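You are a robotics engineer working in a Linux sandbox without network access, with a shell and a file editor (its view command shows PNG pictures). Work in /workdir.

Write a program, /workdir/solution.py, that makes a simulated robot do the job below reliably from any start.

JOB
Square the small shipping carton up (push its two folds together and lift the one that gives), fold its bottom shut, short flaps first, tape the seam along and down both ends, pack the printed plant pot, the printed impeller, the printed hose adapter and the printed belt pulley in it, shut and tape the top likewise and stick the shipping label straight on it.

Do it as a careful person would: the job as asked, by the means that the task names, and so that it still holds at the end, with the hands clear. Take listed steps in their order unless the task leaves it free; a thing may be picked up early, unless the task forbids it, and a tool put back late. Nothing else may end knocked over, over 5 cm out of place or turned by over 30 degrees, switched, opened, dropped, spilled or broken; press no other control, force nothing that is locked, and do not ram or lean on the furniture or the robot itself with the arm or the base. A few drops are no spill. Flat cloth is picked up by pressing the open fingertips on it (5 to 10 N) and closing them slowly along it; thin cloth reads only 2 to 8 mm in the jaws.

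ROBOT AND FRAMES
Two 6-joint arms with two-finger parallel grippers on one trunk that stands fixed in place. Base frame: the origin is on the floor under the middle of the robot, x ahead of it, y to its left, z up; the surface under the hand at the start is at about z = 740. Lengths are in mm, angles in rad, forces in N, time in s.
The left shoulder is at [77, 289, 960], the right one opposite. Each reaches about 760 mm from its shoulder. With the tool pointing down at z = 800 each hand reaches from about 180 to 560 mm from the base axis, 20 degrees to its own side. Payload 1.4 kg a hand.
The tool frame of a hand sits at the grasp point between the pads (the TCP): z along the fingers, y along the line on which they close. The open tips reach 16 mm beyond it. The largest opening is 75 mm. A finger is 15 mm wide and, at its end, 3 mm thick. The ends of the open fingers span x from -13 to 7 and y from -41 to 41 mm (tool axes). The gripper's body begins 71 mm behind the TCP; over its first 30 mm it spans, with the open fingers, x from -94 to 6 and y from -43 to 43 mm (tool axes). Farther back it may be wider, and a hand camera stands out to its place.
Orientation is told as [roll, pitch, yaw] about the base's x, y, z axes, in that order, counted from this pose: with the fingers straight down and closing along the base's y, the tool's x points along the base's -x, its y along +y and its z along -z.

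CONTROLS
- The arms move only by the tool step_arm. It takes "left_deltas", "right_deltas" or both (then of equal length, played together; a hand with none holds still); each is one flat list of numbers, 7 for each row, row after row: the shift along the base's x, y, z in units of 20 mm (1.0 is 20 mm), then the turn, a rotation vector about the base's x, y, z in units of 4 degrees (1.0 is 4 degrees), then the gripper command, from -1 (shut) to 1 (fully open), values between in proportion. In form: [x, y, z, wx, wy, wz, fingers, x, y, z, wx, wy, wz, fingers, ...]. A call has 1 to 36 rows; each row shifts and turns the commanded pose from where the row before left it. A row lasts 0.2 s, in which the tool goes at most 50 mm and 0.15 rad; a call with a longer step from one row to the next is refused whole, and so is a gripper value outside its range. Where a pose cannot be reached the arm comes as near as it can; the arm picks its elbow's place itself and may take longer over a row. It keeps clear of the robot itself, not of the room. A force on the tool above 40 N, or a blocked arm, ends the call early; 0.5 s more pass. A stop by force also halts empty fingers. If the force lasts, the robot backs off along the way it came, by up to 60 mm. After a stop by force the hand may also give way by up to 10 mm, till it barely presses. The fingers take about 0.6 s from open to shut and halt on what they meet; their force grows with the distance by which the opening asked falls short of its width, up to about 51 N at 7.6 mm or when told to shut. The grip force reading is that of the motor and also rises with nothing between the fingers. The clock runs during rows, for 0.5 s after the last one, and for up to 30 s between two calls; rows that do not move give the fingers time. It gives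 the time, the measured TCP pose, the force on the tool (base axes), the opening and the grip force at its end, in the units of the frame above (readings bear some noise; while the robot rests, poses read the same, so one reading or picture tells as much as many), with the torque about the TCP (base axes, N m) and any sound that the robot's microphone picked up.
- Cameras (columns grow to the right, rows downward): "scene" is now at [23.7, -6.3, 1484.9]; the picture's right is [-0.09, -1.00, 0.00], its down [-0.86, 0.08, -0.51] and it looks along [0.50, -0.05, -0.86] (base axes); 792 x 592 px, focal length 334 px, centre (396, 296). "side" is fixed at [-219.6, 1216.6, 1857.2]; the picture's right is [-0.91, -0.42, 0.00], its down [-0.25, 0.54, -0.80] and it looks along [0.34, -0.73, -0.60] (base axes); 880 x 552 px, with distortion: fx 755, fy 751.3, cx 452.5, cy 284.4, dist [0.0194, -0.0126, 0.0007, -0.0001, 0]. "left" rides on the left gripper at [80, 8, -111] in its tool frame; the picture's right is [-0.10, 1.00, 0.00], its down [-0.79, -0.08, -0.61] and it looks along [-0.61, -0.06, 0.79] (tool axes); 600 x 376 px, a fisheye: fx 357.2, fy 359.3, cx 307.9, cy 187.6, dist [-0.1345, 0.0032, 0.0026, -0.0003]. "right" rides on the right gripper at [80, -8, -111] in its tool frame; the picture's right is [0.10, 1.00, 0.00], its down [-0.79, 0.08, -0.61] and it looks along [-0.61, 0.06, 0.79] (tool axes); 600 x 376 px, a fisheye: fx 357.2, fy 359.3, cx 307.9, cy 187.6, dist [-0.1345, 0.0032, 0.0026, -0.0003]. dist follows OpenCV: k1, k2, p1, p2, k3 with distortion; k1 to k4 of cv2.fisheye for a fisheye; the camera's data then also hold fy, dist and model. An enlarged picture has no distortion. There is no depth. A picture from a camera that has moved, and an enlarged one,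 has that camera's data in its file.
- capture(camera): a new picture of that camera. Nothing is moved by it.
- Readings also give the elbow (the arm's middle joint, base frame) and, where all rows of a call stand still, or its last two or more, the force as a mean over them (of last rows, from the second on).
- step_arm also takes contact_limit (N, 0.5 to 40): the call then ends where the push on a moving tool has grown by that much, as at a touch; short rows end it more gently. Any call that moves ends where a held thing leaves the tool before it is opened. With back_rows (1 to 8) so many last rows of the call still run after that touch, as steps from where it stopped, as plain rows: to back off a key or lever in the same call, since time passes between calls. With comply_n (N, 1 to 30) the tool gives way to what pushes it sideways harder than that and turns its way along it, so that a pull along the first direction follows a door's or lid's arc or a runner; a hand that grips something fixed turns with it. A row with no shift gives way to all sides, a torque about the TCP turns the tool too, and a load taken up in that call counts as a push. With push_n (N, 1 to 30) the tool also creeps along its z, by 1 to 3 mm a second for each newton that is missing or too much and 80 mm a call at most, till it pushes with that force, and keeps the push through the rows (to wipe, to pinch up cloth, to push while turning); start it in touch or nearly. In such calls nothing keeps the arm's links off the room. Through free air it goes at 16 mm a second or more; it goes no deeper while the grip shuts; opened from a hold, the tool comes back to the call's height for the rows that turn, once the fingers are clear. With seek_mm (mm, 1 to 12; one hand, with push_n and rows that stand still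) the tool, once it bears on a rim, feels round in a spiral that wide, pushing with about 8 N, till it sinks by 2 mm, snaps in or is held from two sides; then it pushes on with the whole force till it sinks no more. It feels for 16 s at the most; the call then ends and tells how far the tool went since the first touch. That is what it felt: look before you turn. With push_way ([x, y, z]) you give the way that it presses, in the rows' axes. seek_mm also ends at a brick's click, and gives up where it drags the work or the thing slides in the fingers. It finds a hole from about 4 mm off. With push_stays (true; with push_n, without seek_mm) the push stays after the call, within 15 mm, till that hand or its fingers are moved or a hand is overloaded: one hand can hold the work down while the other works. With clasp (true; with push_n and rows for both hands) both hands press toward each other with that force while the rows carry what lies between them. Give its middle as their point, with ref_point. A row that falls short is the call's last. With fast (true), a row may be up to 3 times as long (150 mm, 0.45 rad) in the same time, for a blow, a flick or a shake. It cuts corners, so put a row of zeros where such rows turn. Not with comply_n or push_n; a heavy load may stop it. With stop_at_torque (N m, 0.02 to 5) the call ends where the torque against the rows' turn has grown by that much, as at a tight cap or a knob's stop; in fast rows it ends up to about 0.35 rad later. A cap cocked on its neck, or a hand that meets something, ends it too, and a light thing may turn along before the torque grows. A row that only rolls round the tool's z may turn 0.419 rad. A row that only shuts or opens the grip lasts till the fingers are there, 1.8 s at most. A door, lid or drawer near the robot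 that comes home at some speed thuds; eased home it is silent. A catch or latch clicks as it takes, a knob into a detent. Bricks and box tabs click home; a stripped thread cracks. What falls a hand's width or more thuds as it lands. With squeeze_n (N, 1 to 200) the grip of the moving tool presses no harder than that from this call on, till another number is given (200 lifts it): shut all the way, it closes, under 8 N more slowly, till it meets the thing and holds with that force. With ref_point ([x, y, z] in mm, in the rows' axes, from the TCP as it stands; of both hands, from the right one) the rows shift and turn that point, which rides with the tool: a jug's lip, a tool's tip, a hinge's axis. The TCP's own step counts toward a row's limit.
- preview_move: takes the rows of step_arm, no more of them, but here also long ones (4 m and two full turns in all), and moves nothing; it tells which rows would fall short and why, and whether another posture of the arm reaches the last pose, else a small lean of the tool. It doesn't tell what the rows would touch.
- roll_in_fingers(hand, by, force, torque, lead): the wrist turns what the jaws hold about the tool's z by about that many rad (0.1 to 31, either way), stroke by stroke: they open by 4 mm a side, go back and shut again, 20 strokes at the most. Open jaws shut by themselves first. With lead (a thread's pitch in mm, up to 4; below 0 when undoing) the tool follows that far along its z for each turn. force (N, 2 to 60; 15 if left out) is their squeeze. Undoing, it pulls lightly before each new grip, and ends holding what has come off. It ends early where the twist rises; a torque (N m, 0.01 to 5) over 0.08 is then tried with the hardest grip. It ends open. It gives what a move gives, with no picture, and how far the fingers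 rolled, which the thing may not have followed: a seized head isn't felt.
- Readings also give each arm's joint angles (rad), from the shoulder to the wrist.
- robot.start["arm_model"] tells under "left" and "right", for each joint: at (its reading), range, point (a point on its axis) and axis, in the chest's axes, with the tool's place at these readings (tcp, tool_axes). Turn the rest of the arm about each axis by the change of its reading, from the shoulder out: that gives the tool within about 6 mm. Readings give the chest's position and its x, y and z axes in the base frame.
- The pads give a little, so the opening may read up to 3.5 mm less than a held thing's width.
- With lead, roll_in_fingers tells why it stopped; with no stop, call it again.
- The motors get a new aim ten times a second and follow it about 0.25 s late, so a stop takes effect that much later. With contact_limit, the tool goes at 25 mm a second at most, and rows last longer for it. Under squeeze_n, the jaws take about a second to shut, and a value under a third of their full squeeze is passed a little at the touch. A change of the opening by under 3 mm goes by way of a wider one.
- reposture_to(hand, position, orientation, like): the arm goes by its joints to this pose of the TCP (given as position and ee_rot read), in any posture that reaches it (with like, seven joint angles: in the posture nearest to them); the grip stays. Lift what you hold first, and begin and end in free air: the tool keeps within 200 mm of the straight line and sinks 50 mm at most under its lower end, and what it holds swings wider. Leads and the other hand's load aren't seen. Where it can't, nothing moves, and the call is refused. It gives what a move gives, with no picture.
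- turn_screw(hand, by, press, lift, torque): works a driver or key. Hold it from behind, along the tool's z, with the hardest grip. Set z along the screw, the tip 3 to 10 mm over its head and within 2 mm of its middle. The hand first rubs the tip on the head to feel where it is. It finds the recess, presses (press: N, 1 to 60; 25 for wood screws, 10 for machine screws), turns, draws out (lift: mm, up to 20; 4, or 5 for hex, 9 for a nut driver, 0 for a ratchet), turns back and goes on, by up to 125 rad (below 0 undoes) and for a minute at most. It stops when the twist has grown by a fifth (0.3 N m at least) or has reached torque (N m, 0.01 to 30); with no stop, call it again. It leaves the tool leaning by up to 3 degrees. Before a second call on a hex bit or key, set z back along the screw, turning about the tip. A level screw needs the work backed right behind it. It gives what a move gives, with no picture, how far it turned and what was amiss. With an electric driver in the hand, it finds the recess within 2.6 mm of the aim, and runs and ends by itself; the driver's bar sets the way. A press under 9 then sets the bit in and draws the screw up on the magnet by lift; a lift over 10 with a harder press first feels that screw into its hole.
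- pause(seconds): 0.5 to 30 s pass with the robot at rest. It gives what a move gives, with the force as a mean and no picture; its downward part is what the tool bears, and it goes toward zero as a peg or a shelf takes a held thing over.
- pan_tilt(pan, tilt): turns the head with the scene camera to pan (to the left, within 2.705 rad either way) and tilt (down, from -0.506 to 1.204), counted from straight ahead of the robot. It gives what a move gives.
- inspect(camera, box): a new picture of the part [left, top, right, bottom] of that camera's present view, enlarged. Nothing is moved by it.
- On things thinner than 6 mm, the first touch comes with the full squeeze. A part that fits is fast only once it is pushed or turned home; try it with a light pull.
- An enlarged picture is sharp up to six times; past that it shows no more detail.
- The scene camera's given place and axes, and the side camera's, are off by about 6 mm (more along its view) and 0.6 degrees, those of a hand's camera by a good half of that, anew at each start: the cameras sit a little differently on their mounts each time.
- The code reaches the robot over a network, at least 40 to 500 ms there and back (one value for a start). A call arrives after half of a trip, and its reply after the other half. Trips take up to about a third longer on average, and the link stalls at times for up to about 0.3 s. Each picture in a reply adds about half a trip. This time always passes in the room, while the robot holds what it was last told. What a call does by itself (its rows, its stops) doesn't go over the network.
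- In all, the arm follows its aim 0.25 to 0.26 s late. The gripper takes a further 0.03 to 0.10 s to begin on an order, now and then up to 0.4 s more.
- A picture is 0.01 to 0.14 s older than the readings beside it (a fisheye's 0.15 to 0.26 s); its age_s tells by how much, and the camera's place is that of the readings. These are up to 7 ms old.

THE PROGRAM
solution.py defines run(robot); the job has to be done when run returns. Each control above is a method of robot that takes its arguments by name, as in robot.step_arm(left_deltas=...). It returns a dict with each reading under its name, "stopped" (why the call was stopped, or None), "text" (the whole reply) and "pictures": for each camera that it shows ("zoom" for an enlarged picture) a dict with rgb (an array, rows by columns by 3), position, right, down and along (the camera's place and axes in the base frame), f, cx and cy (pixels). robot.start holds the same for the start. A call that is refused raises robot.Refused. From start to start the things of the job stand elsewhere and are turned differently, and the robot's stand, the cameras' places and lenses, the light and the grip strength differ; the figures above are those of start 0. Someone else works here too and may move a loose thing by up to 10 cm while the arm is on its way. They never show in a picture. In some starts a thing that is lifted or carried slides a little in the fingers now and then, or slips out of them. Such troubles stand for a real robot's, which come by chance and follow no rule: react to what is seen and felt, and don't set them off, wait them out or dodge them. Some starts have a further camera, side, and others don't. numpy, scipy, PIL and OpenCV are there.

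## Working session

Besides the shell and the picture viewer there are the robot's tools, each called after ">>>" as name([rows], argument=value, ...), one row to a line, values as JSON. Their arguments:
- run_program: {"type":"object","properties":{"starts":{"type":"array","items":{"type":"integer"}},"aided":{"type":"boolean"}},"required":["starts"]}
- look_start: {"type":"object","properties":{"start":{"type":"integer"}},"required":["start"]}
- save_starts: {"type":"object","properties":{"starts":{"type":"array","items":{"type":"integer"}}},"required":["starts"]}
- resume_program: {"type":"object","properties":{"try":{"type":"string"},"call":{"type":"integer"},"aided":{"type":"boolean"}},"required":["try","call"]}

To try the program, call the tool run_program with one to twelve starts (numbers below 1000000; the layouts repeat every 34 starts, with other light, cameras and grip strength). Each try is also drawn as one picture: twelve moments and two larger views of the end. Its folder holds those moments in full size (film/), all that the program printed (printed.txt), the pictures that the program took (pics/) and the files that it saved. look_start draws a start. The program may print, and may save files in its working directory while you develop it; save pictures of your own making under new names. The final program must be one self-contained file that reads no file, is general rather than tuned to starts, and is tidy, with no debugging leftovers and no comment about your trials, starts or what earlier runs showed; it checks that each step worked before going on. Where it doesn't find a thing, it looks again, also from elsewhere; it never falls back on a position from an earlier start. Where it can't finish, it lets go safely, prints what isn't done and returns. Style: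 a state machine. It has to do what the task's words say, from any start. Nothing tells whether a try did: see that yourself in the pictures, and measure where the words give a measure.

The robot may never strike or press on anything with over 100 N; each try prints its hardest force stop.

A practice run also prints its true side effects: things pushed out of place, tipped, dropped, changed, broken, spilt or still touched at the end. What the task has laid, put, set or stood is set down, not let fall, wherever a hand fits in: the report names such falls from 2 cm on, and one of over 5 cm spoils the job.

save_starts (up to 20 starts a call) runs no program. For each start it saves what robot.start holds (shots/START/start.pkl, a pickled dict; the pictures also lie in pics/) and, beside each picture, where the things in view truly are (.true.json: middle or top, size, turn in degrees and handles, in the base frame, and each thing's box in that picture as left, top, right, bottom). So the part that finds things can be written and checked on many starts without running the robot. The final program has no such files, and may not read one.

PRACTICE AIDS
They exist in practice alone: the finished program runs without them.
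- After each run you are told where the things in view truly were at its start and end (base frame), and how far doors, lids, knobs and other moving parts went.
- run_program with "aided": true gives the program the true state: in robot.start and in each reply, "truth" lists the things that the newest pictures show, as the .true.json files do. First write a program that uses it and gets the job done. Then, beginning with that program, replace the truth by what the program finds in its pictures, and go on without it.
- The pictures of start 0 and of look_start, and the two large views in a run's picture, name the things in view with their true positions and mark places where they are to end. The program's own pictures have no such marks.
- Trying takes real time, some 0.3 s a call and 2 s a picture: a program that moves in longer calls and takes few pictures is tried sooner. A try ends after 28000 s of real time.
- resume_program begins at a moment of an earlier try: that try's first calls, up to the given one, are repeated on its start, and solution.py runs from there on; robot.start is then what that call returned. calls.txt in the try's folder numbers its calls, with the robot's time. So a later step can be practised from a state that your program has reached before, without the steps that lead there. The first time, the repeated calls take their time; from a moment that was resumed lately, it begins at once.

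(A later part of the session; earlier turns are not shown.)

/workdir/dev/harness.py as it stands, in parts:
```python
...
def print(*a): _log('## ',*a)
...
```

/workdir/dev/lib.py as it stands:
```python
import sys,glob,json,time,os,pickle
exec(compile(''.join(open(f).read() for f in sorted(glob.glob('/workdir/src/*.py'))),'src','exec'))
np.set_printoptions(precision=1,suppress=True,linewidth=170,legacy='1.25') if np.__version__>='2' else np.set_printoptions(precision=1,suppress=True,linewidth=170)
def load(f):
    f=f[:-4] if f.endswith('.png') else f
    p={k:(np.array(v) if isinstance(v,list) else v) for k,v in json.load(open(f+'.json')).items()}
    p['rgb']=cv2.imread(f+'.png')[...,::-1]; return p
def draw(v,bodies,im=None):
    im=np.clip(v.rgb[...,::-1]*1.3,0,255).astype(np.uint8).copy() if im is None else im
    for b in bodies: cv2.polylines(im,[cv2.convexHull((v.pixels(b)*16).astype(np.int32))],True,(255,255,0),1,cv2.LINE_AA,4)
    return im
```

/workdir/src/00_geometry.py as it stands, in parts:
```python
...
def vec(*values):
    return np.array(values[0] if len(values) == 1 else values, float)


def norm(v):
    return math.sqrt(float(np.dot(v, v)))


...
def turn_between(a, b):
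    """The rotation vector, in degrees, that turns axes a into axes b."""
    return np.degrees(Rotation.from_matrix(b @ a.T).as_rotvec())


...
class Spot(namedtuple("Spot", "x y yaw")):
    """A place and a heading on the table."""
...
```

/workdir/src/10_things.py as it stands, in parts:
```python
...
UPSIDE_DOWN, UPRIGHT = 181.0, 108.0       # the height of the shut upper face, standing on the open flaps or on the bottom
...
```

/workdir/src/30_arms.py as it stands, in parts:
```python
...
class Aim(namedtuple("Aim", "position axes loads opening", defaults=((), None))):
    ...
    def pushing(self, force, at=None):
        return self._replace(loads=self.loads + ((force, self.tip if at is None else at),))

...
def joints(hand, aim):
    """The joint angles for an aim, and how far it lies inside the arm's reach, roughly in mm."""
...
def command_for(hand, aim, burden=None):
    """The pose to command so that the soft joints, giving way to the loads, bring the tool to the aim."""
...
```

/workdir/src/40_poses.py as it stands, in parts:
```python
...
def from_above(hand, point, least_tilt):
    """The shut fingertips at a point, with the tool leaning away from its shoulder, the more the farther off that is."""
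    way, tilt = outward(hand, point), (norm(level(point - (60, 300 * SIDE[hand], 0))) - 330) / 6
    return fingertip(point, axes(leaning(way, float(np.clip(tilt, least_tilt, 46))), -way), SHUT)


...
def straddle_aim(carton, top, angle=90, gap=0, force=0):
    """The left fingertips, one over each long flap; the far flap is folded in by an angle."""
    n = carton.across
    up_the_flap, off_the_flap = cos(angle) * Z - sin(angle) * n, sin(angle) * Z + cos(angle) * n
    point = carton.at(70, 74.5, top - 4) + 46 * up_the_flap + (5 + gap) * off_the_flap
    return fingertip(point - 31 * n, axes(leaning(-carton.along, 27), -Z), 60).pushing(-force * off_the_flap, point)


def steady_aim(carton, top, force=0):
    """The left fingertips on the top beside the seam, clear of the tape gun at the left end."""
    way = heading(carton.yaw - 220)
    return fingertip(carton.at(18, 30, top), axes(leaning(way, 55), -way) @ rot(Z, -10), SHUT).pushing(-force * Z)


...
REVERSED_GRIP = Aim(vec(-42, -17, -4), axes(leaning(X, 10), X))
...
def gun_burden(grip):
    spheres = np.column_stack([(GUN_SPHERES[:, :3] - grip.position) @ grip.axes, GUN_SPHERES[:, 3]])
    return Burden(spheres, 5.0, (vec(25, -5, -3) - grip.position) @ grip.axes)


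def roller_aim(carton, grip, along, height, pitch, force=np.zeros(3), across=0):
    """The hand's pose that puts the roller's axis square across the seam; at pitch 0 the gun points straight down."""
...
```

>>> run_program(starts=[2,3,5,6,9,13,22], aided=true)

```text
start 2: the program ran to its end; ended at 710 s after 340 calls; force stops 0; side effects: none; picture: runs/081_start2/film.png
truly, at the start (base frame, mm): small shipping carton middle [454.0, 68.0, 742.0], turned -83.0 degrees; printed plant pot middle [372.0, 417.0, 764.0], turned 140.0 degrees; small shipping carton inside top [410.0, 63.0, 818.0], turned -83.0 degrees; printed impeller middle [326.0, 281.0, 753.0], turned 72.0 degrees; printed hose adapter middle [308.0, -216.0, 759.0], turned -133.0 degrees; printed belt pulley middle [347.0, -343.0, 751.0], turned 57.0 degrees; shipping label middle [501.0, 313.0, 815.0], turned -60.0 degrees; label feeder middle [524.0, 326.0, 777.0], turned -60.0 degrees; small shipping carton back bottom flap middle [384.0, -91.0, 751.0], turned to 0.0 degrees (shut 90.0, open 0.0); small shipping carton left bottom flap middle [366.0, 93.0, 748.0], turned to 0.0 degrees (shut 90.0, open 0.0); small shipping carton left wall middle [450.0, 103.0, 748.0], turned to 2.0 degrees (shut 90.0, open 0.0); small shipping carton front bottom flap middle [366.0, 57.0, 742.0], turned to 0.0 degrees (shut 90.0, open 0.0); small shipping carton right bottom flap middle [391.0, -126.0, 744.0], turned to -0.0 degrees (shut 90.0, open 0.0); small shipping carton left top flap middle [534.0, 113.0, 748.0], turned to 0.0 degrees (shut 90.0, open 0.0); small shipping carton back wall middle [472.0, -81.0, 751.0], turned to 178.0 degrees (shut 90.0, open 0.0); new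 nozzle middle [520.0, 486.0, 764.0], turned -90.0 degrees
truly, at the end (base frame, mm): small shipping carton middle [481.0, -187.0, 866.0], turned -29.0 degrees; printed plant pot middle [372.0, 417.0, 764.0], turned 140.0 degrees; small shipping carton inside top [518.0, -120.0, 911.0], turned -29.0 degrees; printed impeller middle [326.0, 281.0, 753.0], turned 72.0 degrees; printed hose adapter middle [318.0, -420.0, 759.0], turned 169.0 degrees; printed belt pulley middle [347.0, -343.0, 751.0], turned 57.0 degrees; shipping label middle [501.0, 313.0, 815.0], turned -60.0 degrees; small shipping carton front bottom flap middle [500.0, -154.0, 917.0], turned to 90.8 degrees (shut 90.0, open 0.0); small shipping carton left bottom flap middle [454.0, -84.0, 908.0], turned to 97.6 degrees (shut 90.0, open 0.0); small shipping carton right bottom flap middle [583.0, -156.0, 908.0], turned to 98.5 degrees (shut 90.0, open 0.0); small shipping carton back bottom flap middle [537.0, -86.0, 917.0], turned to 90.8 degrees (shut 90.0, open 0.0); small shipping carton left wall middle [421.0, -66.0, 866.0], turned to 90.0 degrees (shut 90.0, open 0.0)
truly, parts that move: small shipping carton back bottom flap turns from 90 (shut) to 0 (open) degrees: 0 at the start, -1.9 to 90.9 on the way, 90.8 at the end; small shipping carton left bottom flap turns from 90 (shut) to 0 (open) degrees: 0 at the start, 0 to 161.7 on the way, 97.6 at the end; small shipping carton left wall turns from 90 (shut) to 0 (open) degrees: 2 at the start, 2 to 91.1 on the way, 90 at the end; small shipping carton front bottom flap turns from 90 (shut) to 0 (open) degrees: 0 at the start, -0.1 to 90.8 on the way, 90.8 at the end; small shipping carton right bottom flap turns from 90 (shut) to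 0 (open) degrees: -0 at the start, -0 to 163.7 on the way, 98.5 at the end; small shipping carton left top flap turns from 90 (shut) to 0 (open) degrees: 0 at the start, 0 to 0.4 on the way, 0.3 at the end; small shipping carton back wall turns from 90 (shut) to 0 (open) degrees: 178 at the start, 45 to 178 on the way, 90 at the end; small shipping carton right wall turns from 90 (shut) to 0 (open) degrees: 2 at the start, 2 to 135 on the way, 90 at the end

start 3: the program ran to its end; ended at 298 s after 163 calls; force stops 0; side effects: none; picture: runs/081_start3/film.png
truly, at the start (base frame, mm): small shipping carton middle [519.0, 15.0, 742.0], turned -102.0 degrees; printed plant pot middle [420.0, 312.0, 764.0], turned 91.0 degrees; small shipping carton inside top [476.0, 24.0, 818.0], turned -102.0 degrees; printed impeller middle [529.0, 199.0, 753.0], turned 3.0 degrees; printed hose adapter middle [406.0, -279.0, 759.0], turned 134.0 degrees; printed belt pulley middle [431.0, -377.0, 751.0], turned -23.0 degrees; shipping label middle [636.0, 269.0, 815.0], turned -54.0 degrees; steel thumb nut middle [450.0, 600.0, 749.0], turned -90.0 degrees; small shipping carton back bottom flap middle [402.0, -114.0, 751.0], turned to 0.0 degrees (shut 90.0, open 0.0); cooling duct middle [455.0, 482.0, 750.0], turned -90.0 degrees; small shipping carton right bottom flap middle [399.0, -149.0, 744.0], turned to -0.0 degrees (shut 90.0, open 0.0); small shipping carton back wall middle [489.0, -132.0, 751.0], turned to 178.0 degrees (shut 90.0, open 0.0); small shipping carton front bottom flap middle [432.0, 33.0, 742.0], turned to 0.0 degrees (shut 90.0, open 0.0); silicone heater cover middle [540.0, 470.0, 751.0], turned -90.0 degrees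; small shipping carton left bottom flap middle [443.0, 67.0, 748.0], turned to 0.0 degrees (shut 90.0, open 0.0); small shipping carton back top flap middle [576.0, -150.0, 751.0], turned to 0.0 degrees (shut 90.0, open 0.0)
truly, at the end (base frame, mm): small shipping carton middle [502.0, 1.0, 742.0], turned -90.0 degrees; printed plant pot middle [420.0, 312.0, 764.0], turned 91.0 degrees; small shipping carton inside top [458.0, 1.0, 819.0], turned -90.0 degrees; printed impeller middle [529.0, 199.0, 753.0], turned 3.0 degrees; printed hose adapter middle [420.0, -464.0, 759.0], turned 60.0 degrees; printed belt pulley middle [431.0, -377.0, 751.0], turned -23.0 degrees; shipping label middle [636.0, 269.0, 815.0], turned -54.0 degrees
truly, parts that move: small shipping carton back bottom flap turns from 90 (shut) to 0 (open) degrees: 0 at the start, 0 to 0 on the way, 0 at the end; small shipping carton right bottom flap turns from 90 (shut) to 0 (open) degrees: -0 at the start, -0 to -0 on the way, 0 at the end; small shipping carton back wall turns from 90 (shut) to 0 (open) degrees: 178 at the start, 178 to 178 on the way, 178 at the end; small shipping carton front bottom flap turns from 90 (shut) to 0 (open) degrees: 0 at the start, 0 to 0 on the way, -0 at the end; small shipping carton left bottom flap turns from 90 (shut) to 0 (open) degrees: 0 at the start, 0 to 0.4 on the way, 0.4 at the end; small shipping carton back top flap turns from 90 (shut) to 0 (open) degrees: 0 at the start, 0 to 0 on the way, 0 at the end; small shipping carton front top flap turns from 90 (shut) to 0 (open) degrees: 0 at the start, 0 to 0 on the way, 0 at the end; small shipping carton left wall turns from 90 (shut) to 0 (open) degrees: 2 at the start, 2 to 2 on the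 way, 2 at the end

start 5: the program ran to its end; ended at 697 s after 347 calls; force stops 0; side effects: none; picture: runs/081_start5/film.png
truly, at the start (base frame, mm): small shipping carton middle [503.0, -26.0, 742.0], turned -96.0 degrees; printed plant pot middle [554.0, 340.0, 764.0], turned 155.0 degrees; small shipping carton inside top [459.0, -21.0, 818.0], turned -96.0 degrees; printed impeller middle [500.0, 142.0, 753.0], turned 6.0 degrees; printed hose adapter middle [450.0, -344.0, 759.0], turned -80.0 degrees; printed belt pulley middle [471.0, -431.0, 751.0], turned -177.0 degrees; shipping label middle [618.0, 170.0, 815.0], turned -47.0 degrees; small shipping carton back bottom flap middle [398.0, -165.0, 751.0], turned to 0.0 degrees (shut 90.0, open 0.0); small shipping carton right bottom flap middle [398.0, -200.0, 744.0], turned to -0.0 degrees (shut 90.0, open 0.0); cooling duct middle [455.0, 432.0, 750.0], turned -90.0 degrees; small shipping carton front bottom flap middle [415.0, -16.0, 742.0], turned to 0.0 degrees (shut 90.0, open 0.0); steel thumb nut middle [450.0, 550.0, 749.0], turned -90.0 degrees; small shipping carton back wall middle [487.0, -175.0, 751.0], turned to 178.0 degrees (shut 90.0, open 0.0); small shipping carton left bottom flap middle [422.0, 19.0, 748.0], turned to 0.0 degrees (shut 90.0, open 0.0); small shipping carton left wall middle [507.0, 9.0, 748.0], turned to 2.0 degrees (shut 90.0, open 0.0); silicone heater cover middle [540.0, 420.0, 751.0], turned -90.0 degrees
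truly, at the end (base frame, mm): small shipping carton middle [481.0, -152.0, 866.0], turned -35.0 degrees; printed plant pot middle [441.0, 296.0, 764.0], turned -137.0 degrees; small shipping carton inside top [525.0, -89.0, 911.0], turned -35.0 degrees; printed impeller middle [501.0, 238.0, 753.0], turned -26.0 degrees; printed hose adapter middle [394.0, -520.0, 759.0], turned -92.0 degrees; printed belt pulley middle [418.0, -431.0, 751.0], turned 180.0 degrees; shipping label middle [618.0, 170.0, 815.0], turned -47.0 degrees; small shipping carton front bottom flap middle [502.0, -121.0, 916.0], turned to 91.1 degrees (shut 90.0, open 0.0); small shipping carton right bottom flap middle [586.0, -132.0, 904.0], turned to 103.7 degrees (shut 90.0, open 0.0); small shipping carton left bottom flap middle [463.0, -46.0, 904.0], turned to 104.1 degrees (shut 90.0, open 0.0); small shipping carton back bottom flap middle [547.0, -57.0, 916.0], turned to 91.2 degrees (shut 90.0, open 0.0)
truly, parts that move: small shipping carton back bottom flap turns from 90 (shut) to 0 (open) degrees: 0 at the start, -1.4 to 91.2 on the way, 91.2 at the end; small shipping carton right bottom flap turns from 90 (shut) to 0 (open) degrees: -0 at the start, -0 to 169.9 on the way, 103.7 at the end; small shipping carton front bottom flap turns from 90 (shut) to 0 (open) degrees: 0 at the start, -0.1 to 91.2 on the way, 91.1 at the end; small shipping carton back wall turns from 90 (shut) to 0 (open) degrees: 178 at the start, 45 to 178 on the way, 90.1 at the end; small shipping carton left bottom flap turns from 90 (shut) to 0 (open) degrees: 0 at the start, 0 to 172 on the way, 104.1 at the end; small shipping carton left wall turns from 90 (shut) to 0 (open) degrees: 2 at the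 start, 2 to 135 on the way, 89.9 at the end; small shipping carton left top flap turns from 90 (shut) to 0 (open) degrees: 0 at the start, 0 to 2.9 on the way, 1.1 at the end; small shipping carton front top flap turns from 90 (shut) to 0 (open) degrees: 0 at the start, 0 to 5.9 on the way, 1.3 at the end

start 6: the program ran to its end; ended at 271 s after 148 calls; force stops 0; side effects: none; picture: runs/081_start6/film.png
truly, at the start (base frame, mm): small shipping carton middle [401.0, 91.0, 742.0], turned -95.0 degrees; printed plant pot middle [284.0, 305.0, 764.0], turned -40.0 degrees; small shipping carton inside top [356.0, 94.0, 818.0], turned -95.0 degrees; printed impeller middle [260.0, 405.0, 753.0], turned -136.0 degrees; printed hose adapter middle [389.0, -214.0, 759.0], turned 6.0 degrees; printed belt pulley middle [286.0, -284.0, 751.0], turned 129.0 degrees; shipping label middle [550.0, 304.0, 815.0], turned -46.0 degrees; small shipping carton back bottom flap middle [300.0, -52.0, 751.0], turned to 0.0 degrees (shut 90.0, open 0.0); small shipping carton right bottom flap middle [302.0, -87.0, 744.0], turned to -0.0 degrees (shut 90.0, open 0.0); small shipping carton left bottom flap middle [319.0, 132.0, 748.0], turned to 0.0 degrees (shut 90.0, open 0.0); small shipping carton back wall middle [389.0, -59.0, 751.0], turned to 178.0 degrees (shut 90.0, open 0.0); small shipping carton left wall middle [404.0, 126.0, 748.0], turned to 2.0 degrees (shut 90.0, open 0.0); small shipping carton right wall middle [386.0, -94.0, 744.0], turned to 2.0 degrees (shut 90.0, open 0.0); small shipping carton front bottom flap middle [312.0, 98.0, 742.0], turned to 0.0 degrees (shut 90.0, open 0.0); small shipping carton left top flap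 middle [488.0, 119.0, 748.0], turned to 0.0 degrees (shut 90.0, open 0.0); small shipping carton back top flap middle [478.0, -66.0, 751.0], turned to 0.0 degrees (shut 90.0, open 0.0)
truly, at the end (base frame, mm): small shipping carton middle [435.0, 86.0, 742.0], turned -96.0 degrees; printed plant pot middle [284.0, 305.0, 764.0], turned -40.0 degrees; small shipping carton inside top [390.0, 90.0, 819.0], turned -96.0 degrees; printed impeller middle [260.0, 405.0, 753.0], turned -136.0 degrees; printed hose adapter middle [356.0, -249.0, 759.0], turned -44.0 degrees; printed belt pulley middle [286.0, -284.0, 751.0], turned 129.0 degrees; shipping label middle [550.0, 304.0, 815.0], turned -46.0 degrees
truly, parts that move: small shipping carton back bottom flap turns from 90 (shut) to 0 (open) degrees: 0 at the start, 0 to 0 on the way, 0 at the end; small shipping carton right bottom flap turns from 90 (shut) to 0 (open) degrees: -0 at the start, -0 to -0 on the way, 0 at the end; small shipping carton left bottom flap turns from 90 (shut) to 0 (open) degrees: 0 at the start, 0 to 0.4 on the way, 0.4 at the end; small shipping carton back wall turns from 90 (shut) to 0 (open) degrees: 178 at the start, 178 to 178 on the way, 178 at the end; small shipping carton left wall turns from 90 (shut) to 0 (open) degrees: 2 at the start, 2 to 2 on the way, 2 at the end; small shipping carton right wall turns from 90 (shut) to 0 (open) degrees: 2 at the start, 2 to 2 on the way, 2 at the end; small shipping carton front bottom flap turns from 90 (shut) to 0 (open) degrees: 0 at the start, 0 to 0.1 on the way, -0 at the end; small shipping carton left top flap turns from 90 (shut) to 0 (open) degrees: 0 at the start, 0 to 0.4 on the way, 0.4 at the end

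start 9: the program ran to its end; ended at 683 s after 334 calls; force stops 0; side effects: none; picture: runs/081_start9/film.png
truly, at the start (base frame, mm): small shipping carton middle [380.0, 35.0, 742.0], turned -90.0 degrees; printed plant pot middle [262.0, 386.0, 764.0], turned -70.0 degrees; small shipping carton inside top [335.0, 35.0, 818.0], turned -90.0 degrees; printed impeller middle [272.0, 264.0, 753.0], turned -128.0 degrees; printed hose adapter middle [229.0, -287.0, 759.0], turned 144.0 degrees; printed belt pulley middle [264.0, -362.0, 751.0], turned -97.0 degrees; shipping label middle [492.0, 257.0, 815.0], turned -45.0 degrees; small shipping carton back bottom flap middle [291.0, -115.0, 751.0], turned to 0.0 degrees (shut 90.0, open 0.0); small shipping carton back wall middle [380.0, -115.0, 751.0], turned to 178.0 degrees (shut 90.0, open 0.0); small shipping carton back top flap middle [469.0, -115.0, 751.0], turned to 0.0 degrees (shut 90.0, open 0.0); small shipping carton left bottom flap middle [295.0, 70.0, 748.0], turned to 0.0 degrees (shut 90.0, open 0.0); small shipping carton left wall middle [380.0, 70.0, 748.0], turned to 2.0 degrees (shut 90.0, open 0.0); label feeder middle [511.0, 276.0, 777.0], turned -45.0 degrees; small shipping carton front bottom flap middle [291.0, 35.0, 742.0], turned to 0.0 degrees (shut 90.0, open 0.0); small shipping carton left top flap middle [465.0, 70.0, 748.0], turned to 0.0 degrees (shut 90.0, open 0.0); small shipping carton front top flap middle [469.0, 35.0, 742.0], turned to 0.0 degrees (shut 90.0, open 0.0)
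truly, at the end (base frame, mm): small shipping carton middle [445.0, -211.0, 866.0], turned -42.0 degrees; printed plant pot middle [262.0, 386.0, 764.0], turned -70.0 degrees; small shipping carton inside top [496.0, -154.0, 911.0], turned -42.0 degrees; printed impeller middle [272.0, 264.0, 753.0], turned -128.0 degrees; printed hose adapter middle [298.0, -459.0, 759.0], turned 177.0 degrees; printed belt pulley middle [264.0, -362.0, 751.0], turned -97.0 degrees; shipping label middle [492.0, 257.0, 815.0], turned -45.0 degrees; small shipping carton front bottom flap middle [470.0, -183.0, 917.0], turned to 90.4 degrees (shut 90.0, open 0.0); small shipping carton right bottom flap middle [555.0, -205.0, 903.0], turned to 104.9 degrees (shut 90.0, open 0.0); small shipping carton left bottom flap middle [441.0, -107.0, 904.0], turned to 103.4 degrees (shut 90.0, open 0.0); small shipping carton back bottom flap middle [526.0, -129.0, 917.0], turned to 90.5 degrees (shut 90.0, open 0.0); small shipping carton right wall middle [581.0, -230.0, 866.0], turned to 87.7 degrees (shut 90.0, open 0.0); small shipping carton left wall middle [415.0, -81.0, 866.0], turned to 87.7 degrees (shut 90.0, open 0.0); small shipping carton back wall middle [551.0, -101.0, 866.0], turned to 92.3 degrees (shut 90.0, open 0.0); small shipping carton front top flap middle [445.0, -211.0, 778.0], turned to 0.0 degrees (shut 90.0, open 0.0)
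truly, parts that move: small shipping carton back bottom flap turns from 90 (shut) to 0 (open) degrees: 0 at the start, -3.2 to 90.7 on the way, 90.5 at the end; small shipping carton back wall turns from 90 (shut) to 0 (open) degrees: 178 at the start, 45 to 178 on the way, 92.3 at the end; small shipping carton back top flap turns from 90 (shut) to 0 (open) degrees: 0 at the start, 0 to 10.3 on the way, 6.4 at the end; small shipping carton left bottom flap turns from 90 (shut) to 0 (open) degrees: 0 at the start, 0 to 169.9 on the way, 103.4 at the end; small shipping carton left wall turns from 90 (shut) to 0 (open) degrees: 2 at the start, 2 to 135 on the way, 87.7 at the end; small shipping carton front bottom flap turns from 90 (shut) to 0 (open) degrees: 0 at the start, -0.1 to 90.7 on the way, 90.4 at the end; small shipping carton left top flap turns from 90 (shut) to 0 (open) degrees: 0 at the start, 0 to 0.4 on the way, 0.3 at the end; small shipping carton front top flap turns from 90 (shut) to 0 (open) degrees: 0 at the start, 0 to 7.2 on the way, 0 at the end

start 13: the program ran to its end; ended at 998 s after 483 calls; force stops 10, the hardest at 46 N; side effects: none; picture: runs/081_start13/film.png
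truly, at the start (base frame, mm): small shipping carton middle [438.0, 21.0, 742.0], turned -80.0 degrees; printed plant pot middle [398.0, 216.0, 764.0], turned 60.0 degrees; small shipping carton inside top [394.0, 13.0, 818.0], turned -80.0 degrees; printed impeller middle [641.0, -32.0, 753.0], turned -125.0 degrees; printed hose adapter middle [408.0, -299.0, 759.0], turned -51.0 degrees; printed belt pulley middle [387.0, -452.0, 751.0], turned 40.0 degrees; shipping label middle [581.0, 215.0, 815.0], turned -23.0 degrees; small shipping carton back bottom flap middle [377.0, -143.0, 751.0], turned to 0.0 degrees (shut 90.0, open 0.0); small shipping carton back wall middle [464.0, -127.0, 751.0], turned to 178.0 degrees (shut 90.0, open 0.0); cooling duct middle [405.0, 432.0, 750.0], turned -90.0 degrees; steel thumb nut middle [400.0, 550.0, 749.0], turned -90.0 degrees; small shipping carton front bottom flap middle [351.0, 5.0, 742.0], turned to 0.0 degrees (shut 90.0, open 0.0); small shipping carton back top flap middle [552.0, -112.0, 751.0], turned to 0.0 degrees (shut 90.0, open 0.0); small shipping carton left bottom flap middle [348.0, 40.0, 748.0], turned to 0.0 degrees (shut 90.0, open 0.0); silicone heater cover middle [490.0, 420.0, 751.0], turned -90.0 degrees; small shipping carton left wall middle [432.0, 55.0, 748.0], turned to 2.0 degrees (shut 90.0, open 0.0)
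truly, at the end (base frame, mm): small shipping carton middle [492.0, 4.0, 792.0], turned -90.0 degrees; printed plant pot middle [398.0, 216.0, 764.0], turned 60.0 degrees; small shipping carton inside top [415.0, 5.0, 748.0], turned -90.0 degrees; printed impeller middle [334.0, 261.0, 753.0], turned -116.0 degrees; printed hose adapter middle [344.0, -371.0, 759.0], turned -56.0 degrees; printed belt pulley middle [387.0, -452.0, 751.0], turned 40.0 degrees; shipping label middle [582.0, 214.0, 815.0], turned -22.0 degrees; small shipping carton left top flap middle [416.0, 124.0, 876.0], turned to -12.0 degrees (shut 90.0, open 0.0); small shipping carton right top flap middle [414.0, -114.0, 877.0], turned to -9.7 degrees (shut 90.0, open 0.0); small shipping carton back top flap middle [339.0, 4.0, 881.0], turned to 0.9 degrees (shut 90.0, open 0.0); small shipping carton left wall middle [416.0, 116.0, 792.0], turned to 89.5 degrees (shut 90.0, open 0.0); small shipping carton front top flap middle [492.0, 4.0, 881.0], turned to -0.0 degrees (shut 90.0, open 0.0)
truly, parts that move: small shipping carton back bottom flap turns from 90 (shut) to 0 (open) degrees: 0 at the start, -1.3 to 91.3 on the way, 90.9 at the end; small shipping carton back wall turns from 90 (shut) to 0 (open) degrees: 178 at the start, 45 to 178 on the way, 90.5 at the end; small shipping carton front bottom flap turns from 90 (shut) to 0 (open) degrees: 0 at the start, -0.1 to 91.6 on the way, 91.2 at the end; small shipping carton back top flap turns from 90 (shut) to 0 (open) degrees: 0 at the start, -1.5 to 11.5 on the way, 0.9 at the end; small shipping carton left bottom flap turns from 90 (shut) to 0 (open) degrees: 0 at the start, 0 to 172 on the way, 105.2 at the end; small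 shipping carton left wall turns from 90 (shut) to 0 (open) degrees: 2 at the start, 2 to 135 on the way, 89.5 at the end; small shipping carton front top flap turns from 90 (shut) to 0 (open) degrees: 0 at the start, -1 to 5.4 on the way, -0 at the end; small shipping carton left top flap turns from 90 (shut) to 0 (open) degrees: 0 at the start, -25.9 to 0.4 on the way, -12 at the end

start 22: the program ran to its end; ended at 600 s after 275 calls; force stops 0; side effects: none; picture: runs/081_start22/film.png
truly, at the start (base frame, mm): small shipping carton middle [461.0, 41.0, 742.0], turned -66.0 degrees; printed plant pot middle [586.0, 282.0, 764.0], turned -90.0 degrees; small shipping carton inside top [421.0, 23.0, 818.0], turned -66.0 degrees; printed impeller middle [455.0, 256.0, 753.0], turned -103.0 degrees; printed hose adapter middle [480.0, -288.0, 759.0], turned -179.0 degrees; printed belt pulley middle [510.0, -374.0, 751.0], turned -4.0 degrees; shipping label middle [714.0, 262.0, 815.0], turned -10.0 degrees; small shipping carton back bottom flap middle [442.0, -132.0, 751.0], turned to 0.0 degrees (shut 90.0, open 0.0); cooling duct middle [455.0, 532.0, 750.0], turned -90.0 degrees; steel thumb nut middle [450.0, 650.0, 749.0], turned -90.0 degrees; small shipping carton front bottom flap middle [380.0, 5.0, 742.0], turned to 0.0 degrees (shut 90.0, open 0.0); small shipping carton left bottom flap middle [370.0, 39.0, 748.0], turned to 0.0 degrees (shut 90.0, open 0.0); small shipping carton back wall middle [523.0, -95.0, 751.0], turned to 178.0 degrees (shut 90.0, open 0.0); silicone heater cover middle [540.0, 520.0, 751.0], turned -90.0 degrees; small shipping carton left wall middle [447.0, 74.0, 748.0], turned to 2.0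 degrees (shut 90.0, open 0.0); clogged nozzle middle [620.0, 534.0, 764.0], turned -90.0 degrees
truly, at the end (base frame, mm): small shipping carton middle [511.0, -8.0, 792.0], turned -88.0 degrees; printed plant pot middle [527.0, 282.0, 764.0], turned -90.0 degrees; small shipping carton inside top [434.0, -11.0, 748.0], turned -88.0 degrees; printed impeller middle [456.0, -75.0, 767.0], turned -168.0 degrees; printed hose adapter middle [480.0, -288.0, 759.0], turned -179.0 degrees; printed belt pulley middle [512.0, -367.0, 751.0], turned -8.0 degrees; shipping label middle [714.0, 262.0, 815.0], turned -10.0 degrees; red tape gun middle [385.0, -397.0, 769.0], turned -94.0 degrees; small shipping carton right top flap middle [439.0, -127.0, 877.0], turned to -7.3 degrees (shut 90.0, open 0.0); small shipping carton right wall middle [438.0, -122.0, 792.0], turned to 90.0 degrees (shut 90.0, open 0.0); small shipping carton right bottom flap middle [437.0, -85.0, 751.0], turned to 98.4 degrees (shut 90.0, open 0.0); small shipping carton front top flap middle [511.0, -8.0, 881.0], turned to -0.1 degrees (shut 90.0, open 0.0); small shipping carton front bottom flap middle [473.0, -9.0, 742.0], turned to 90.9 degrees (shut 90.0, open 0.0); small shipping carton back bottom flap middle [396.0, -12.0, 742.0], turned to 90.8 degrees (shut 90.0, open 0.0); small shipping carton left top flap middle [430.0, 107.0, 877.0], turned to -8.4 degrees (shut 90.0, open 0.0); small shipping carton back wall middle [357.0, -13.0, 792.0], turned to 90.0 degrees (shut 90.0, open 0.0)
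truly, parts that move: small shipping carton back bottom flap turns from 90 (shut) to 0 (open) degrees: 0 at the start, -2 to 91.2 on the way, 90.8 at the end; small shipping carton front bottom flap turns from 90 (shut) to 0 (open) degrees: 0 at the start, -0.1 to 91.2 on the way, 90.9 at the end; small shipping carton left bottom flap turns from 90 (shut) to 0 (open) degrees: 0 at the start, 0 to 164.5 on the way, 98.8 at the end; small shipping carton back wall turns from 90 (shut) to 0 (open) degrees: 178 at the start, 45 to 178 on the way, 90 at the end; small shipping carton left wall turns from 90 (shut) to 0 (open) degrees: 2 at the start, 2 to 135 on the way, 90 at the end; small shipping carton left top flap turns from 90 (shut) to 0 (open) degrees: 0 at the start, -20.1 to 9.3 on the way, -8.4 at the end; small shipping carton front top flap turns from 90 (shut) to 0 (open) degrees: 0 at the start, -0.7 to 5.6 on the way, -0.1 at the end; small shipping carton back top flap turns from 90 (shut) to 0 (open) degrees: 0 at the start, 0 to 2.7 on the way, 0.8 at the end
```

```bash
cd /workdir; N=6 ./sm 081
```

```text
=== 081_start13: sv mr ! mr fg align align square su ! su su S L tape ct to to to to sp pack ! pack ! pack ! pack ! pack ! pack ! pack ! pack ! pack ! pack ! pack ! pack ! pack ! pack ! pack end 
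    #30 ##  make_room: the hose adapter was not under the hand
    #106 ##  stand_up: the move ended early: a pose was out of reach
    #270    ! stopped in row 4 (left hand): the force on the tool passed its limit at 46 N (the readings are from after the stop); the commanded pose is now th
    #271 ##  pack: the move ended early: stopped in row 4 (left hand): the force on the tool passed its limit at 46 N (the readings are from after the stop); t
    #283    ! stopped in row 4 (left hand): the force on the tool passed its limit at 44 N (the readings are from after the stop); the commanded pose is now th
    #284 ##  pack: the move ended early: stopped in row 4 (left hand): the force on the tool passed its limit at 44 N (the readings are from after the stop); t
=== 081_start2: sv mr fg align align square su su S L tape ! reL ! reL ! reL tape ! reL ! reL ! reL end 
    #169 ##  tape: the roller did not bear on the carton
    #191 ##  refold_long_flaps: the move ended early: a pose was out of reach
    #206 ##  refold_long_flaps: the move ended early: a pose was out of reach
    #263 ##  tape: the roller did not bear on the carton
    #280 ##  refold_long_flaps: the move ended early: a pose was out of reach
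    #289 ##  refold_long_flaps: the move ended early: a pose was out of reach
=== 081_start22: sv mr fg align align square su su S L tape ct to to to to sp pack pack ! EXC 
    #274 ##  pack: the belt pulley is not in the hand
    #274 AttributeError: 'NoneType' object has no attribute 'hand'
=== 081_start3: sv mr fg align align square ! align square ! align square ! align square ! align end 
    #66    ! stopped in row 16 (right hand): the arm was blocked (hand on something outside); the commanded pose is now the measured one
    #67 ##  square: the move ended early: stopped in row 16 (right hand): the arm was blocked (hand on something outside); the commanded pose is now the measu
    #81    ! stopped in row 16 (right hand): the arm was blocked (hand on something outside); the commanded pose is now the measured one
    #82 ##  square: the move ended early: stopped in row 16 (right hand): the arm was blocked (hand on something outside); the commanded pose is now the measu
    #96    ! stopped in row 16 (right hand): the arm was blocked (hand on something outside); the commanded pose is now the measured one
    #97 ##  square: the move ended early: stopped in row 16 (right hand): the arm was blocked (hand on something outside); the commanded pose is now the measu
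=== 081_start5: sv mr fg align align align square su su S L tape ! reL ! reL ! reL ! reL ! reL ! reL end 
    #241 ##  tape: the roller did not bear on the carton
    #257 ##  refold_long_flaps: the move ended early: a pose was out of reach
    #266 ##  refold_long_flaps: the move ended early: a pose was out of reach
    #275 ##  refold_long_flaps: the move ended early: a pose was out of reach
    #284 ##  refold_long_flaps: the move ended early: a pose was out of reach
    #293 ##  refold_long_flaps: the move ended early: a pose was out of reach
=== 081_start6: sv mr fg align align align square ! align square ! align square ! align end 
    #72    ! stopped in row 15 (right hand): the arm was blocked (hand on something outside); the commanded pose is now the measured one
    #73 ##  square: the move ended early: stopped in row 15 (right hand): the arm was blocked (hand on something outside); the commanded pose is now the measu
    #84    ! stopped in row 16 (right hand): the arm was blocked (hand on something outside); the commanded pose is now the measured one
    #85 ##  square: the move ended early: stopped in row 16 (right hand): the arm was blocked (hand on something outside); the commanded pose is now the measu
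    #96    ! stopped in row 16 (right hand): the arm was blocked (hand on something outside); the commanded pose is now the measured one
    #97 ##  square: the move ended early: stopped in row 16 (right hand): the arm was blocked (hand on something outside); the commanded pose is now the measu
=== 081_start9: sv mr fg align align align square su su S ! S L ! S L tape ! reL ! reL ! reL ! reL ! reL ! reL end 
    #109 ##  fold_short_flaps: the move ended early: a pose was out of reach
    #146 ##  fold_long_flaps: the near flap did not go down
    #224 ##  tape: no tape came off the roll
    #241 ##  refold_long_flaps: the left hand cannot reach [ 445. -100. 1009.]
    #250 ##  refold_long_flaps: the left hand cannot reach [ 445.  -99. 1009.]
    #259 ##  refold_long_flaps: the left hand cannot reach [ 444.  -99. 1009.]
```

```bash
cd /workdir; for r in 077 081; do for s in 2 3 5 6 9 13 22; do echo -n "$r $s: "; grep -B5 -m1 "pin:.* pin " runs/${r}_start$s/log.txt | grep "fit_carton\|pin \|tou\|stopped" | sed 's/| C.*//; s/|l [^|]*//; s/   > fit_carton//; s/the commanded.*//' | tail -3 | cut -c1-75| tr '\n' ' '; echo; done; done; grep -h -m1 "fit_carton" runs/081_start*/log.txt >/dev/null
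```

```text
077 2: #65 101s pin:374 tou |r 537,-24,752 e4,2,10 F-3,-3,3 w0.0    ! stopped in row 17 (right hand): the arm was blocked (hand on something #66 106s pin:377 pin |r 543,-22,756 e0,0,0 F2,1,-1 w0.0 
077 3: #67 111s pin:374 tou |r 579,-7,762 e6,3,9 F-2,-3,2 w0.0    ! stopped in row 17 (right hand): the arm was blocked (hand on something #68 115s pin:377 pin |r 584,-6,765 e0,0,0 F-1,-1,1 w0.0 
077 5: #120 200s pin:374 tou |r 582,-91,757 e5,1,10 F-2,0,2 w0.0    ! stopped in row 17 (right hand): the arm was blocked (hand on something #121 205s pin:377 pin |r 588,-89,762 e0,0,0 F1,0,0 w0.0 
077 6: #72 124s pin:374 tou |r 511,84,757 e4,1,9 F-2,-2,1 w0.0    ! stopped in row 16 (right hand): the arm was blocked (hand on something #73 128s pin:377 pin |r 514,88,761 e0,0,0 F0,1,0 w0.0 
077 9: #71 116s pin:374 tou |r 535,-92,764 e4,0,16 F-5,-2,7 w0.0 #72 117s pin:374 tou |r 535,-91,765 e4,2,11 F2,1,2 w0.0 #73 121s pin:377 pin |r 531,-92,759 e0,0,-6 F0,0,12 w0.0 
077 13: #86 165s pin:374 tou |r 548,-81,754 e3,1,6 F-5,-3,3 w0.0 #87 166s pin:374 tou |r 548,-80,754 e3,2,10 F-2,-1,5 w0.0 #88 170s pin:377 pin |r 544,-82,751 e-1,0,-3 F1,1,14 w0.0 
077 22: #91 152s pin:374 tou |r 586,23,767 e10,4,11 F0,0,1 w0.0    ! stopped in row 17 (right hand): the arm was blocked (hand on something #92 157s pin:377 pin |r 585,24,772 e0,0,0 F1,0,0 w0.0 
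081 2: #66 101s pin:374 tou |r 538,-26,753 e2,1,5 F-1,-1,2 w0.0 #67 102s pin:374 tou |r 540,-24,753 e4,2,10 F0,-1,2 w0.0 #68 105s pin:377 pin |r 537,-26,750 e1,1,-3 F2,0,9 w0.0 
081 3: #66 107s pin:374 tou |r 596,-9,762 e8,3,10 F0,0,2 w0.0    ! stopped in row 16 (right hand): the arm was blocked (hand on something #67 111s pin:377 pin |r 598,-10,766 e0,0,0 F0,0,0 w0.0 
081 5: #143 236s pin:374 tou |r 580,-91,757 e3,1,9 F-4,-2,3 w0.0 #144 237s pin:374 tou |r 580,-91,758 e3,1,10 F-1,0,2 w0.0 #145 240s pin:377 pin |r 577,-92,754 e0,0,-3 F1,0,9 w0.0 
081 6: #72 122s pin:374 tou |r 510,82,757 e3,1,9 F0,0,1 w0.0    ! stopped in row 15 (right hand): the arm was blocked (hand on something #73 126s pin:377 pin |r 513,84,761 e0,0,0 F1,0,-1 w0.0 
081 9: #71 115s pin:374 tou |r 533,-89,764 e4,2,16 F-6,-3,6 w0.0 #72 116s pin:374 tou |r 533,-89,765 e4,1,11 F0,0,4 w0.0 #73 119s pin:377 pin |r 530,-90,761 e0,1,-3 F-1,0,9 w0.0 
081 13: #74 144s pin:374 tou |r 563,-64,755 e3,0,7 F-2,-2,3 w0.0 #75 145s pin:374 tou |r 564,-64,755 e3,0,10 F0,0,3 w0.0 #76 149s pin:377 pin |r 560,-65,752 e0,-1,-3 F-1,-1,10 w0.0 
081 22: #67 113s pin:374 tou |r 586,45,767 e9,6,19 F-3,-1,4 w0.0 #68 114s pin:374 tou |r 585,44,768 e9,5,11 F1,0,1 w0.0 #69 118s pin:377 pin |r 575,38,762 e-1,-1,-5 F3,2,7 w0.0 
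```

```bash
cd /workdir; cat > /tmp/a.py <<'E'
exec(open('/workdir/dev/lib.py').read())
D=[(537,-24,752,15,110,0),(579,-7,762,15,110,0),(582,-91,757,15,110,0),(511,84,757,15,110,0),(535,-91,765,15,110,1),(548,-80,754,15,110,1),(586,23,767,15,110,0),
(540,-24,753,11,100,1),(596,-9,762,11,100,0),(580,-91,758,11,100,1),(510,82,757,11,100,0),(533,-89,765,11,100,1),(564,-64,755,11,100,1),(585,44,768,11,100,1)]
for x,y,z,f,ml,ok in D:
    MOST_LEAD=ml
    a=from_above('right',vec(x-4,y-2,z),30).pushing(-f*Z); c=command_for('right',a)
    q,q2=joints('right',a)[0],joints('right',c)[0]
    print(ok,x,y,f,'lead',round(norm(c.position-a.position)),(c.position-a.position).round(),'rot',round(norm(turn_between(a.axes,c.axes)),1),np.degrees(q2-q))
E
python3 /tmp/a.py | sort
```

```text
0 510 82 11 lead 100 [-54. -46. -71.] rot 16.1 [0.  4.5 2.8 8.9 0.  0. ]
0 511 84 15 lead 111 [-60. -51. -78.] rot 18.0 [ 0.   5.   3.1  9.9  0.  -0. ]
0 537 -24 15 lead 110 [-72. -42. -72.] rot 18.2 [0.  5.4 3.3 9.5 0.  0. ]
0 579 -7 15 lead 111 [-68. -39. -79.] rot 18.0 [ 0.   4.9  3.1 10.   0.   0. ]
0 582 -91 15 lead 110 [-76. -30. -74.] rot 18.2 [ 0.   5.3  3.3  9.7  0.  -0. ]
0 586 23 15 lead 111 [-64. -40. -82.] rot 17.8 [ 0.   4.8  3.  10.   0.   0. ]
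0 596 -9 11 lead 100 [-60. -33. -73.] rot 16.1 [-0.   4.3  2.7  9.   0.  -0. ]
1 533 -89 11 lead 73 [-49. -22. -48.] rot 12.1 [ 0.   3.9  2.4  5.8  0.  -0. ]
1 535 -91 15 lead 98 [-69. -30. -63.] rot 16.6 [0.  5.3 3.3 8.  0.  0. ]
1 540 -24 11 lead 86 [-55. -32. -58.] rot 14.1 [0.  4.2 2.6 7.4 0.  0. ]
1 548 -80 15 lead 107 [-75. -34. -69.] rot 17.8 [0.  5.5 3.4 9.  0.  0. ]
1 564 -64 11 lead 87 [-58. -27. -59.] rot 14.3 [0.  4.2 2.6 7.5 0.  0. ]
1 580 -91 11 lead 88 [-60. -24. -61.] rot 14.5 [-0.   4.2  2.6  7.7  0.  -0. ]
1 585 44 11 lead 100 [-55. -36. -75.] rot 15.9 [-0.   4.3  2.7  8.8  0.  -0. ]
```

```bash
cd /workdir; cat > /tmp/a.py <<'E'
exec(open('/workdir/dev/lib.py').read())
MOST_LEAD=999
def show(n,h,a,b=None):
    c=command_for(h,a,b); q,s=joints(h,a); q2,s2=joints(h,c)
    print(n,'lead',round(norm(c.position-a.position)),np.degrees(q2-q),'spare',round(s),round(s2))
for c in (Spot(446,-80,135),Spot(500,-130,145)):
  for top in (UPSIDE_DOWN,UPRIGHT):
    t=c.along; b=gun_burden(REVERSED_GRIP)
    for st,f in (((-125,-52,-15),7*t),((-104,12,-15),-9*Z),((-41,12,-15),-9*Z),((25,12,5),-9*Z),((99,12,48),-9*Z),((125,-15,63),-7*t),((125,-58,58),-7*t)):
        show('roll%s'%(st,),'right',roller_aim(c,REVERSED_GRIP,st[0],top+st[1],st[2],f),b)
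    show('strad','left',straddle_aim(c,top).pushing(-20*Z)); show('steady','left',steady_aim(c,top,15).pushing(3.5*t))
E
python3 /tmp/a.py; ./lg 081 start2 "== fold_long" | grep -v "tou |\|reach_rou\|resync" | sed 's/ [bflr][btw]=.*//' | head -50 | cut -c1-190
```

```text
roll(-125, -52, -15) lead 54 [ 2.1 -1.4 -0.1  3.8 -8.6  8.9] spare 124 94
roll(-104, 12, -15) lead 19 [ 0.   1.   0.8  0.5  1.4 -4.2] spare 112 114
roll(-41, 12, -15) lead 20 [ 0.   1.   0.9  1.1  1.3 -4.2] spare 150 153
roll(25, 12, 5) lead 36 [-0.   1.1  1.3  4.4  0.4 -1.3] spare 199 195
roll(99, 12, 48) lead 23 [ 0.   0.9  0.9  2.1 -0.9  4.9] spare 168 165
roll(125, -15, 63) lead 42 [-2.1 -1.2 -0.1  0.6  7.3 -8.3] spare 142 117
roll(125, -58, 58) lead 43 [-2.1 -1.1 -0.   0.7  7.5 -8.8] spare 130 124
strad lead 100 [ 0.   6.5  4.7  8.8  0.  -0. ] spare 87 99
steady lead 118 [-0.1  5.4  4.4 13.3  6.6 -0. ] spare 102 114
roll(-125, -52, -15) lead 53 [ 2.1 -1.1  0.2  3.8 -8.6  8.9] spare 124 94
roll(-104, 12, -15) lead 18 [ 0.   1.   0.7  0.5  1.4 -4.2] spare 130 135
roll(-41, 12, -15) lead 19 [-0.   1.   0.8  1.1  1.3 -4.2] spare 151 155
roll(25, 12, 5) lead 36 [ 0.   1.1  1.2  4.4  0.4 -1.3] spare 150 146
roll(99, 12, 48) lead 22 [ 0.   0.9  0.8  2.1 -0.9  4.9] spare 133 130
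roll(125, -15, 63) lead 41 [-2.1 -0.9  0.2  0.6  7.3 -8.3] spare 88 91
roll(125, -58, 58) lead 42 [-2.1 -0.8  0.3  0.7  7.5 -8.8] spare 68 71
strad lead 106 [0.  6.5 4.5 8.8 0.  0. ] spare 117 131
steady lead 124 [-0.1  5.6  4.3 13.3  6.6 -0. ] spare 124 137
roll(-125, -52, -15) lead 59 [ 2.  -1.6 -0.1  6.3 -9.   8.9] spare 28 28
roll(-104, 12, -15) lead 20 [ 0.   1.1  0.6 -0.8  1.9 -4.2] spare 19 20
roll(-41, 12, -15) lead 18 [ 0.   1.   0.7 -0.5  1.8 -4.2] spare 69 71
roll(25, 12, 5) lead 27 [-0.   1.1  1.1  3.1  0.8 -1.3] spare 152 155
roll(99, 12, 48) lead 41 [ 0.   1.   1.3  5.  -0.6  4.9] spare 119 115
roll(125, -15, 63) lead 47 [-2.  -1.1 -0.9 -3.4  7.  -8.3] spare 81 85
roll(125, -58, 58) lead 48 [-2.  -1.1 -0.8 -3.8  7.2 -8.8] spare 69 72
strad lead 111 [-0.   7.5  4.6  8.7 -0.9 -0. ] spare 19 24
steady lead 142 [ 0.2  6.2  4.8 16.   4.  -0. ] spare 65 76
roll(-125, -52, -15) lead 56 [ 2.  -1.3  0.2  6.3 -9.   8.9] spare 50 50
roll(-104, 12, -15) lead 19 [-0.   1.1  0.6 -0.8  1.9 -4.2] spare 50 51
roll(-41, 12, -15) lead 17 [-0.   1.   0.6 -0.5  1.8 -4.2] spare 96 102
roll(25, 12, 5) lead 27 [-0.   1.1  1.1  3.1  0.8 -1.3] spare 152 155
roll(99, 12, 48) lead 40 [-0.   1.   1.2  5.  -0.6  4.9] spare 77 73
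roll(125, -15, 63) lead 43 [-2.  -1.  -0.4 -3.4  7.  -8.3] spare 44 32
roll(125, -58, 58) lead 45 [-2.  -1.  -0.4 -3.8  7.2 -8.8] spare 13 0
strad lead 120 [ 0.   7.5  4.7  8.7 -0.9  0. ] spare 45 54
steady lead 150 [ 0.2  6.4  4.7 16.   4.  -0. ] spare 84 96
=== /workdir/runs/081_start2
== fold_long_flaps call 107
   > fit_carton #108 382,-19,87 [ 3.3 -1.9] q0.97 | C 308,-17,866 y-93.0 t90 in 384,-21,911
#109 215s fold_long_:556 tra |l 460,107,994 e-2,3,2 F4,2,1 w49.8
   > fit_carton #110 382,-20,87 [] q0.97 | C 308,-17,866 y-93.0 t90 in 384,-21,911
#111 217s fold_long_:558 fol |l 462,44,964 e0,2,5 F2,0,1 w49.8
#112 219s fold_long_:559 fin |l 462,44,963 e0,1,4 F3,0,2 w2.7
#113 223s draw_carto:546 dra |l 452,21,961 e-1,1,2 F2,0,5 w2.7
   > fit_carton #114 434,-84,135 [ 2.4 -3.9] q0.97 | C 377,-133,868 y-46.0 t90 in 432,-80,912
#115 226s fold_long_:573 tra |r 374,-192,971 e-1,1,2 F0,0,2 w0.0
#116 230s fold_near_:589 fol |l 458,28,959 e5,8,-1 F3,1,6 w2.7 |r 440,-138,965 e6,-4,10 F-6,-5,5 w0.0
#117 233s fold_near_:589 fol |l 457,26,959 e4,6,0 F0,-2,7 w2.7 |r 455,-124,917 e8,-3,-4 F-1,0,7 w0.0
#118 238s fold_long_:577 fol |l 411,-13,925 e0,1,-3 F2,-2,6 w2.7
#120 245s fold_long_:580 fol |l 420,-1,948 e2,5,1 F-2,3,0 w2.7
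#121 246s fold_long_:581 fin |l 419,-2,947 e0,4,0 F0,0,0 w21.6
#122 248s fold_long_:582 fol |l 354,21,974 e0,-2,2 F3,-2,-1 w21.6
#123 252s hold_long_:602 tra |l 400,-15,1009 e-2,1,2 F-3,1,-3 w59.7
#124 253s hold_long_:603 hol |l 401,-15,961 e-2,1,-1 F4,-3,3 w59.7
#125 258s hold_long_:604 hol |l 383,-33,919 e0,4,-3 F4,-5,7 w59.7
#126 260s hold_long_:606 hol |l 381,-30,916 e-1,6,-6 F2,-2,18 w59.7 |r 446,-122,923 e0,-1,-2 F5,-1,1 w0.0
#127 261s hold_long_:609 hol |r 438,-149,981 e-2,0,-4 F-1,1,-3 w0.0
#128 264s hold_long_:611 tra |r 394,-299,1220 e0,1,0 F1,0,3 w0.0
== tape call 128
   > fit_carton #129 439,-75,136 [] q0.96 | C 382,-135,866 y-43.0 t90 in 435,-80,911
   > find_gun #130 545,-407,44 | None
   > find_gun #131 547,-407,43 | None
   > refine_gun #134 543,-403,45 from 547,-407,43 | 545,-408,769 y43.0 t0
   > refine_gun #141 545,-403,44 from 544,-405,43 | 545,-408,769 y43.0 t0
#144 282s take_gun:310 fin |r 531,-444,754 e-1,0,1 F-2,0,-1 w21.9
#145 285s take_gun:315 tak |r 529,-443,825 e0,0,-2 F-1,0,-6 w21.9
#147 294s tape:658 tra |r 626,-225,1044 e0,1,8 F1,1,-1 w21.9
   > refine_grip #149 [ 0.  -3.8  0. ]
#150 297s tape:661 tap |r 608,-208,1038 e0,0,4 F6,-1,-3 w21.9
   ! heard: rip
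#151 300s tape:662 pre |l 383,-32,917 e1,5,-5 F-4,3,17 w59.7 |r 599,-202,1039 e-3,-1,5 F-2,-5,-5 w21.9
   ! heard: rip
#152 302s tape:662 pre |l 383,-32,917 e1,5,-5 F-3,3,17 w59.7 |r 599,-202,1067 e-2,-2,-2 F9,-5,-6 w21.9
#153 306s tape:663 tap |l 381,-30,916 e-1,7,-6 F1,0,18 w59.7 |r 606,-207,1077 e0,0,7 F-3,1,-5 w21.9
#154 308s tape:664 tap |r 584,-187,1111 e-1,-3,5 F5,0,-2 w21.9
   ! heard: rip
#155 311s tape:665 pre |r 585,-190,1088 e-2,-8,-10 F2,0,4 w21.9
#156 312s tape:665 pre |r 586,-189,1088 e0,-5,-1 F4,0,6 w21.9
   ! heard: rip, rip
#157 315s tape:665 pre |r 548,-150,1091 e16,-11,0 F3,-1,5 w21.9
#158 319s tape:667 tap |l 353,-8,988 e0,2,-2 F5,-6,2 w59.7
#159 322s tape:668 tra |l 392,299,1220 e-2,-1,0 F2,0,5 w59.7
   ! heard: rip, rip, rip
#160 327s tape:669 pre |r 454,-62,1105 e6,-7,0 F1,-1,3 w21.9
   ! heard: rip, rip
#161 332s tape:669 pre |r 371,13,1100 e-1,-7,2 F0,-4,2 w21.9
```

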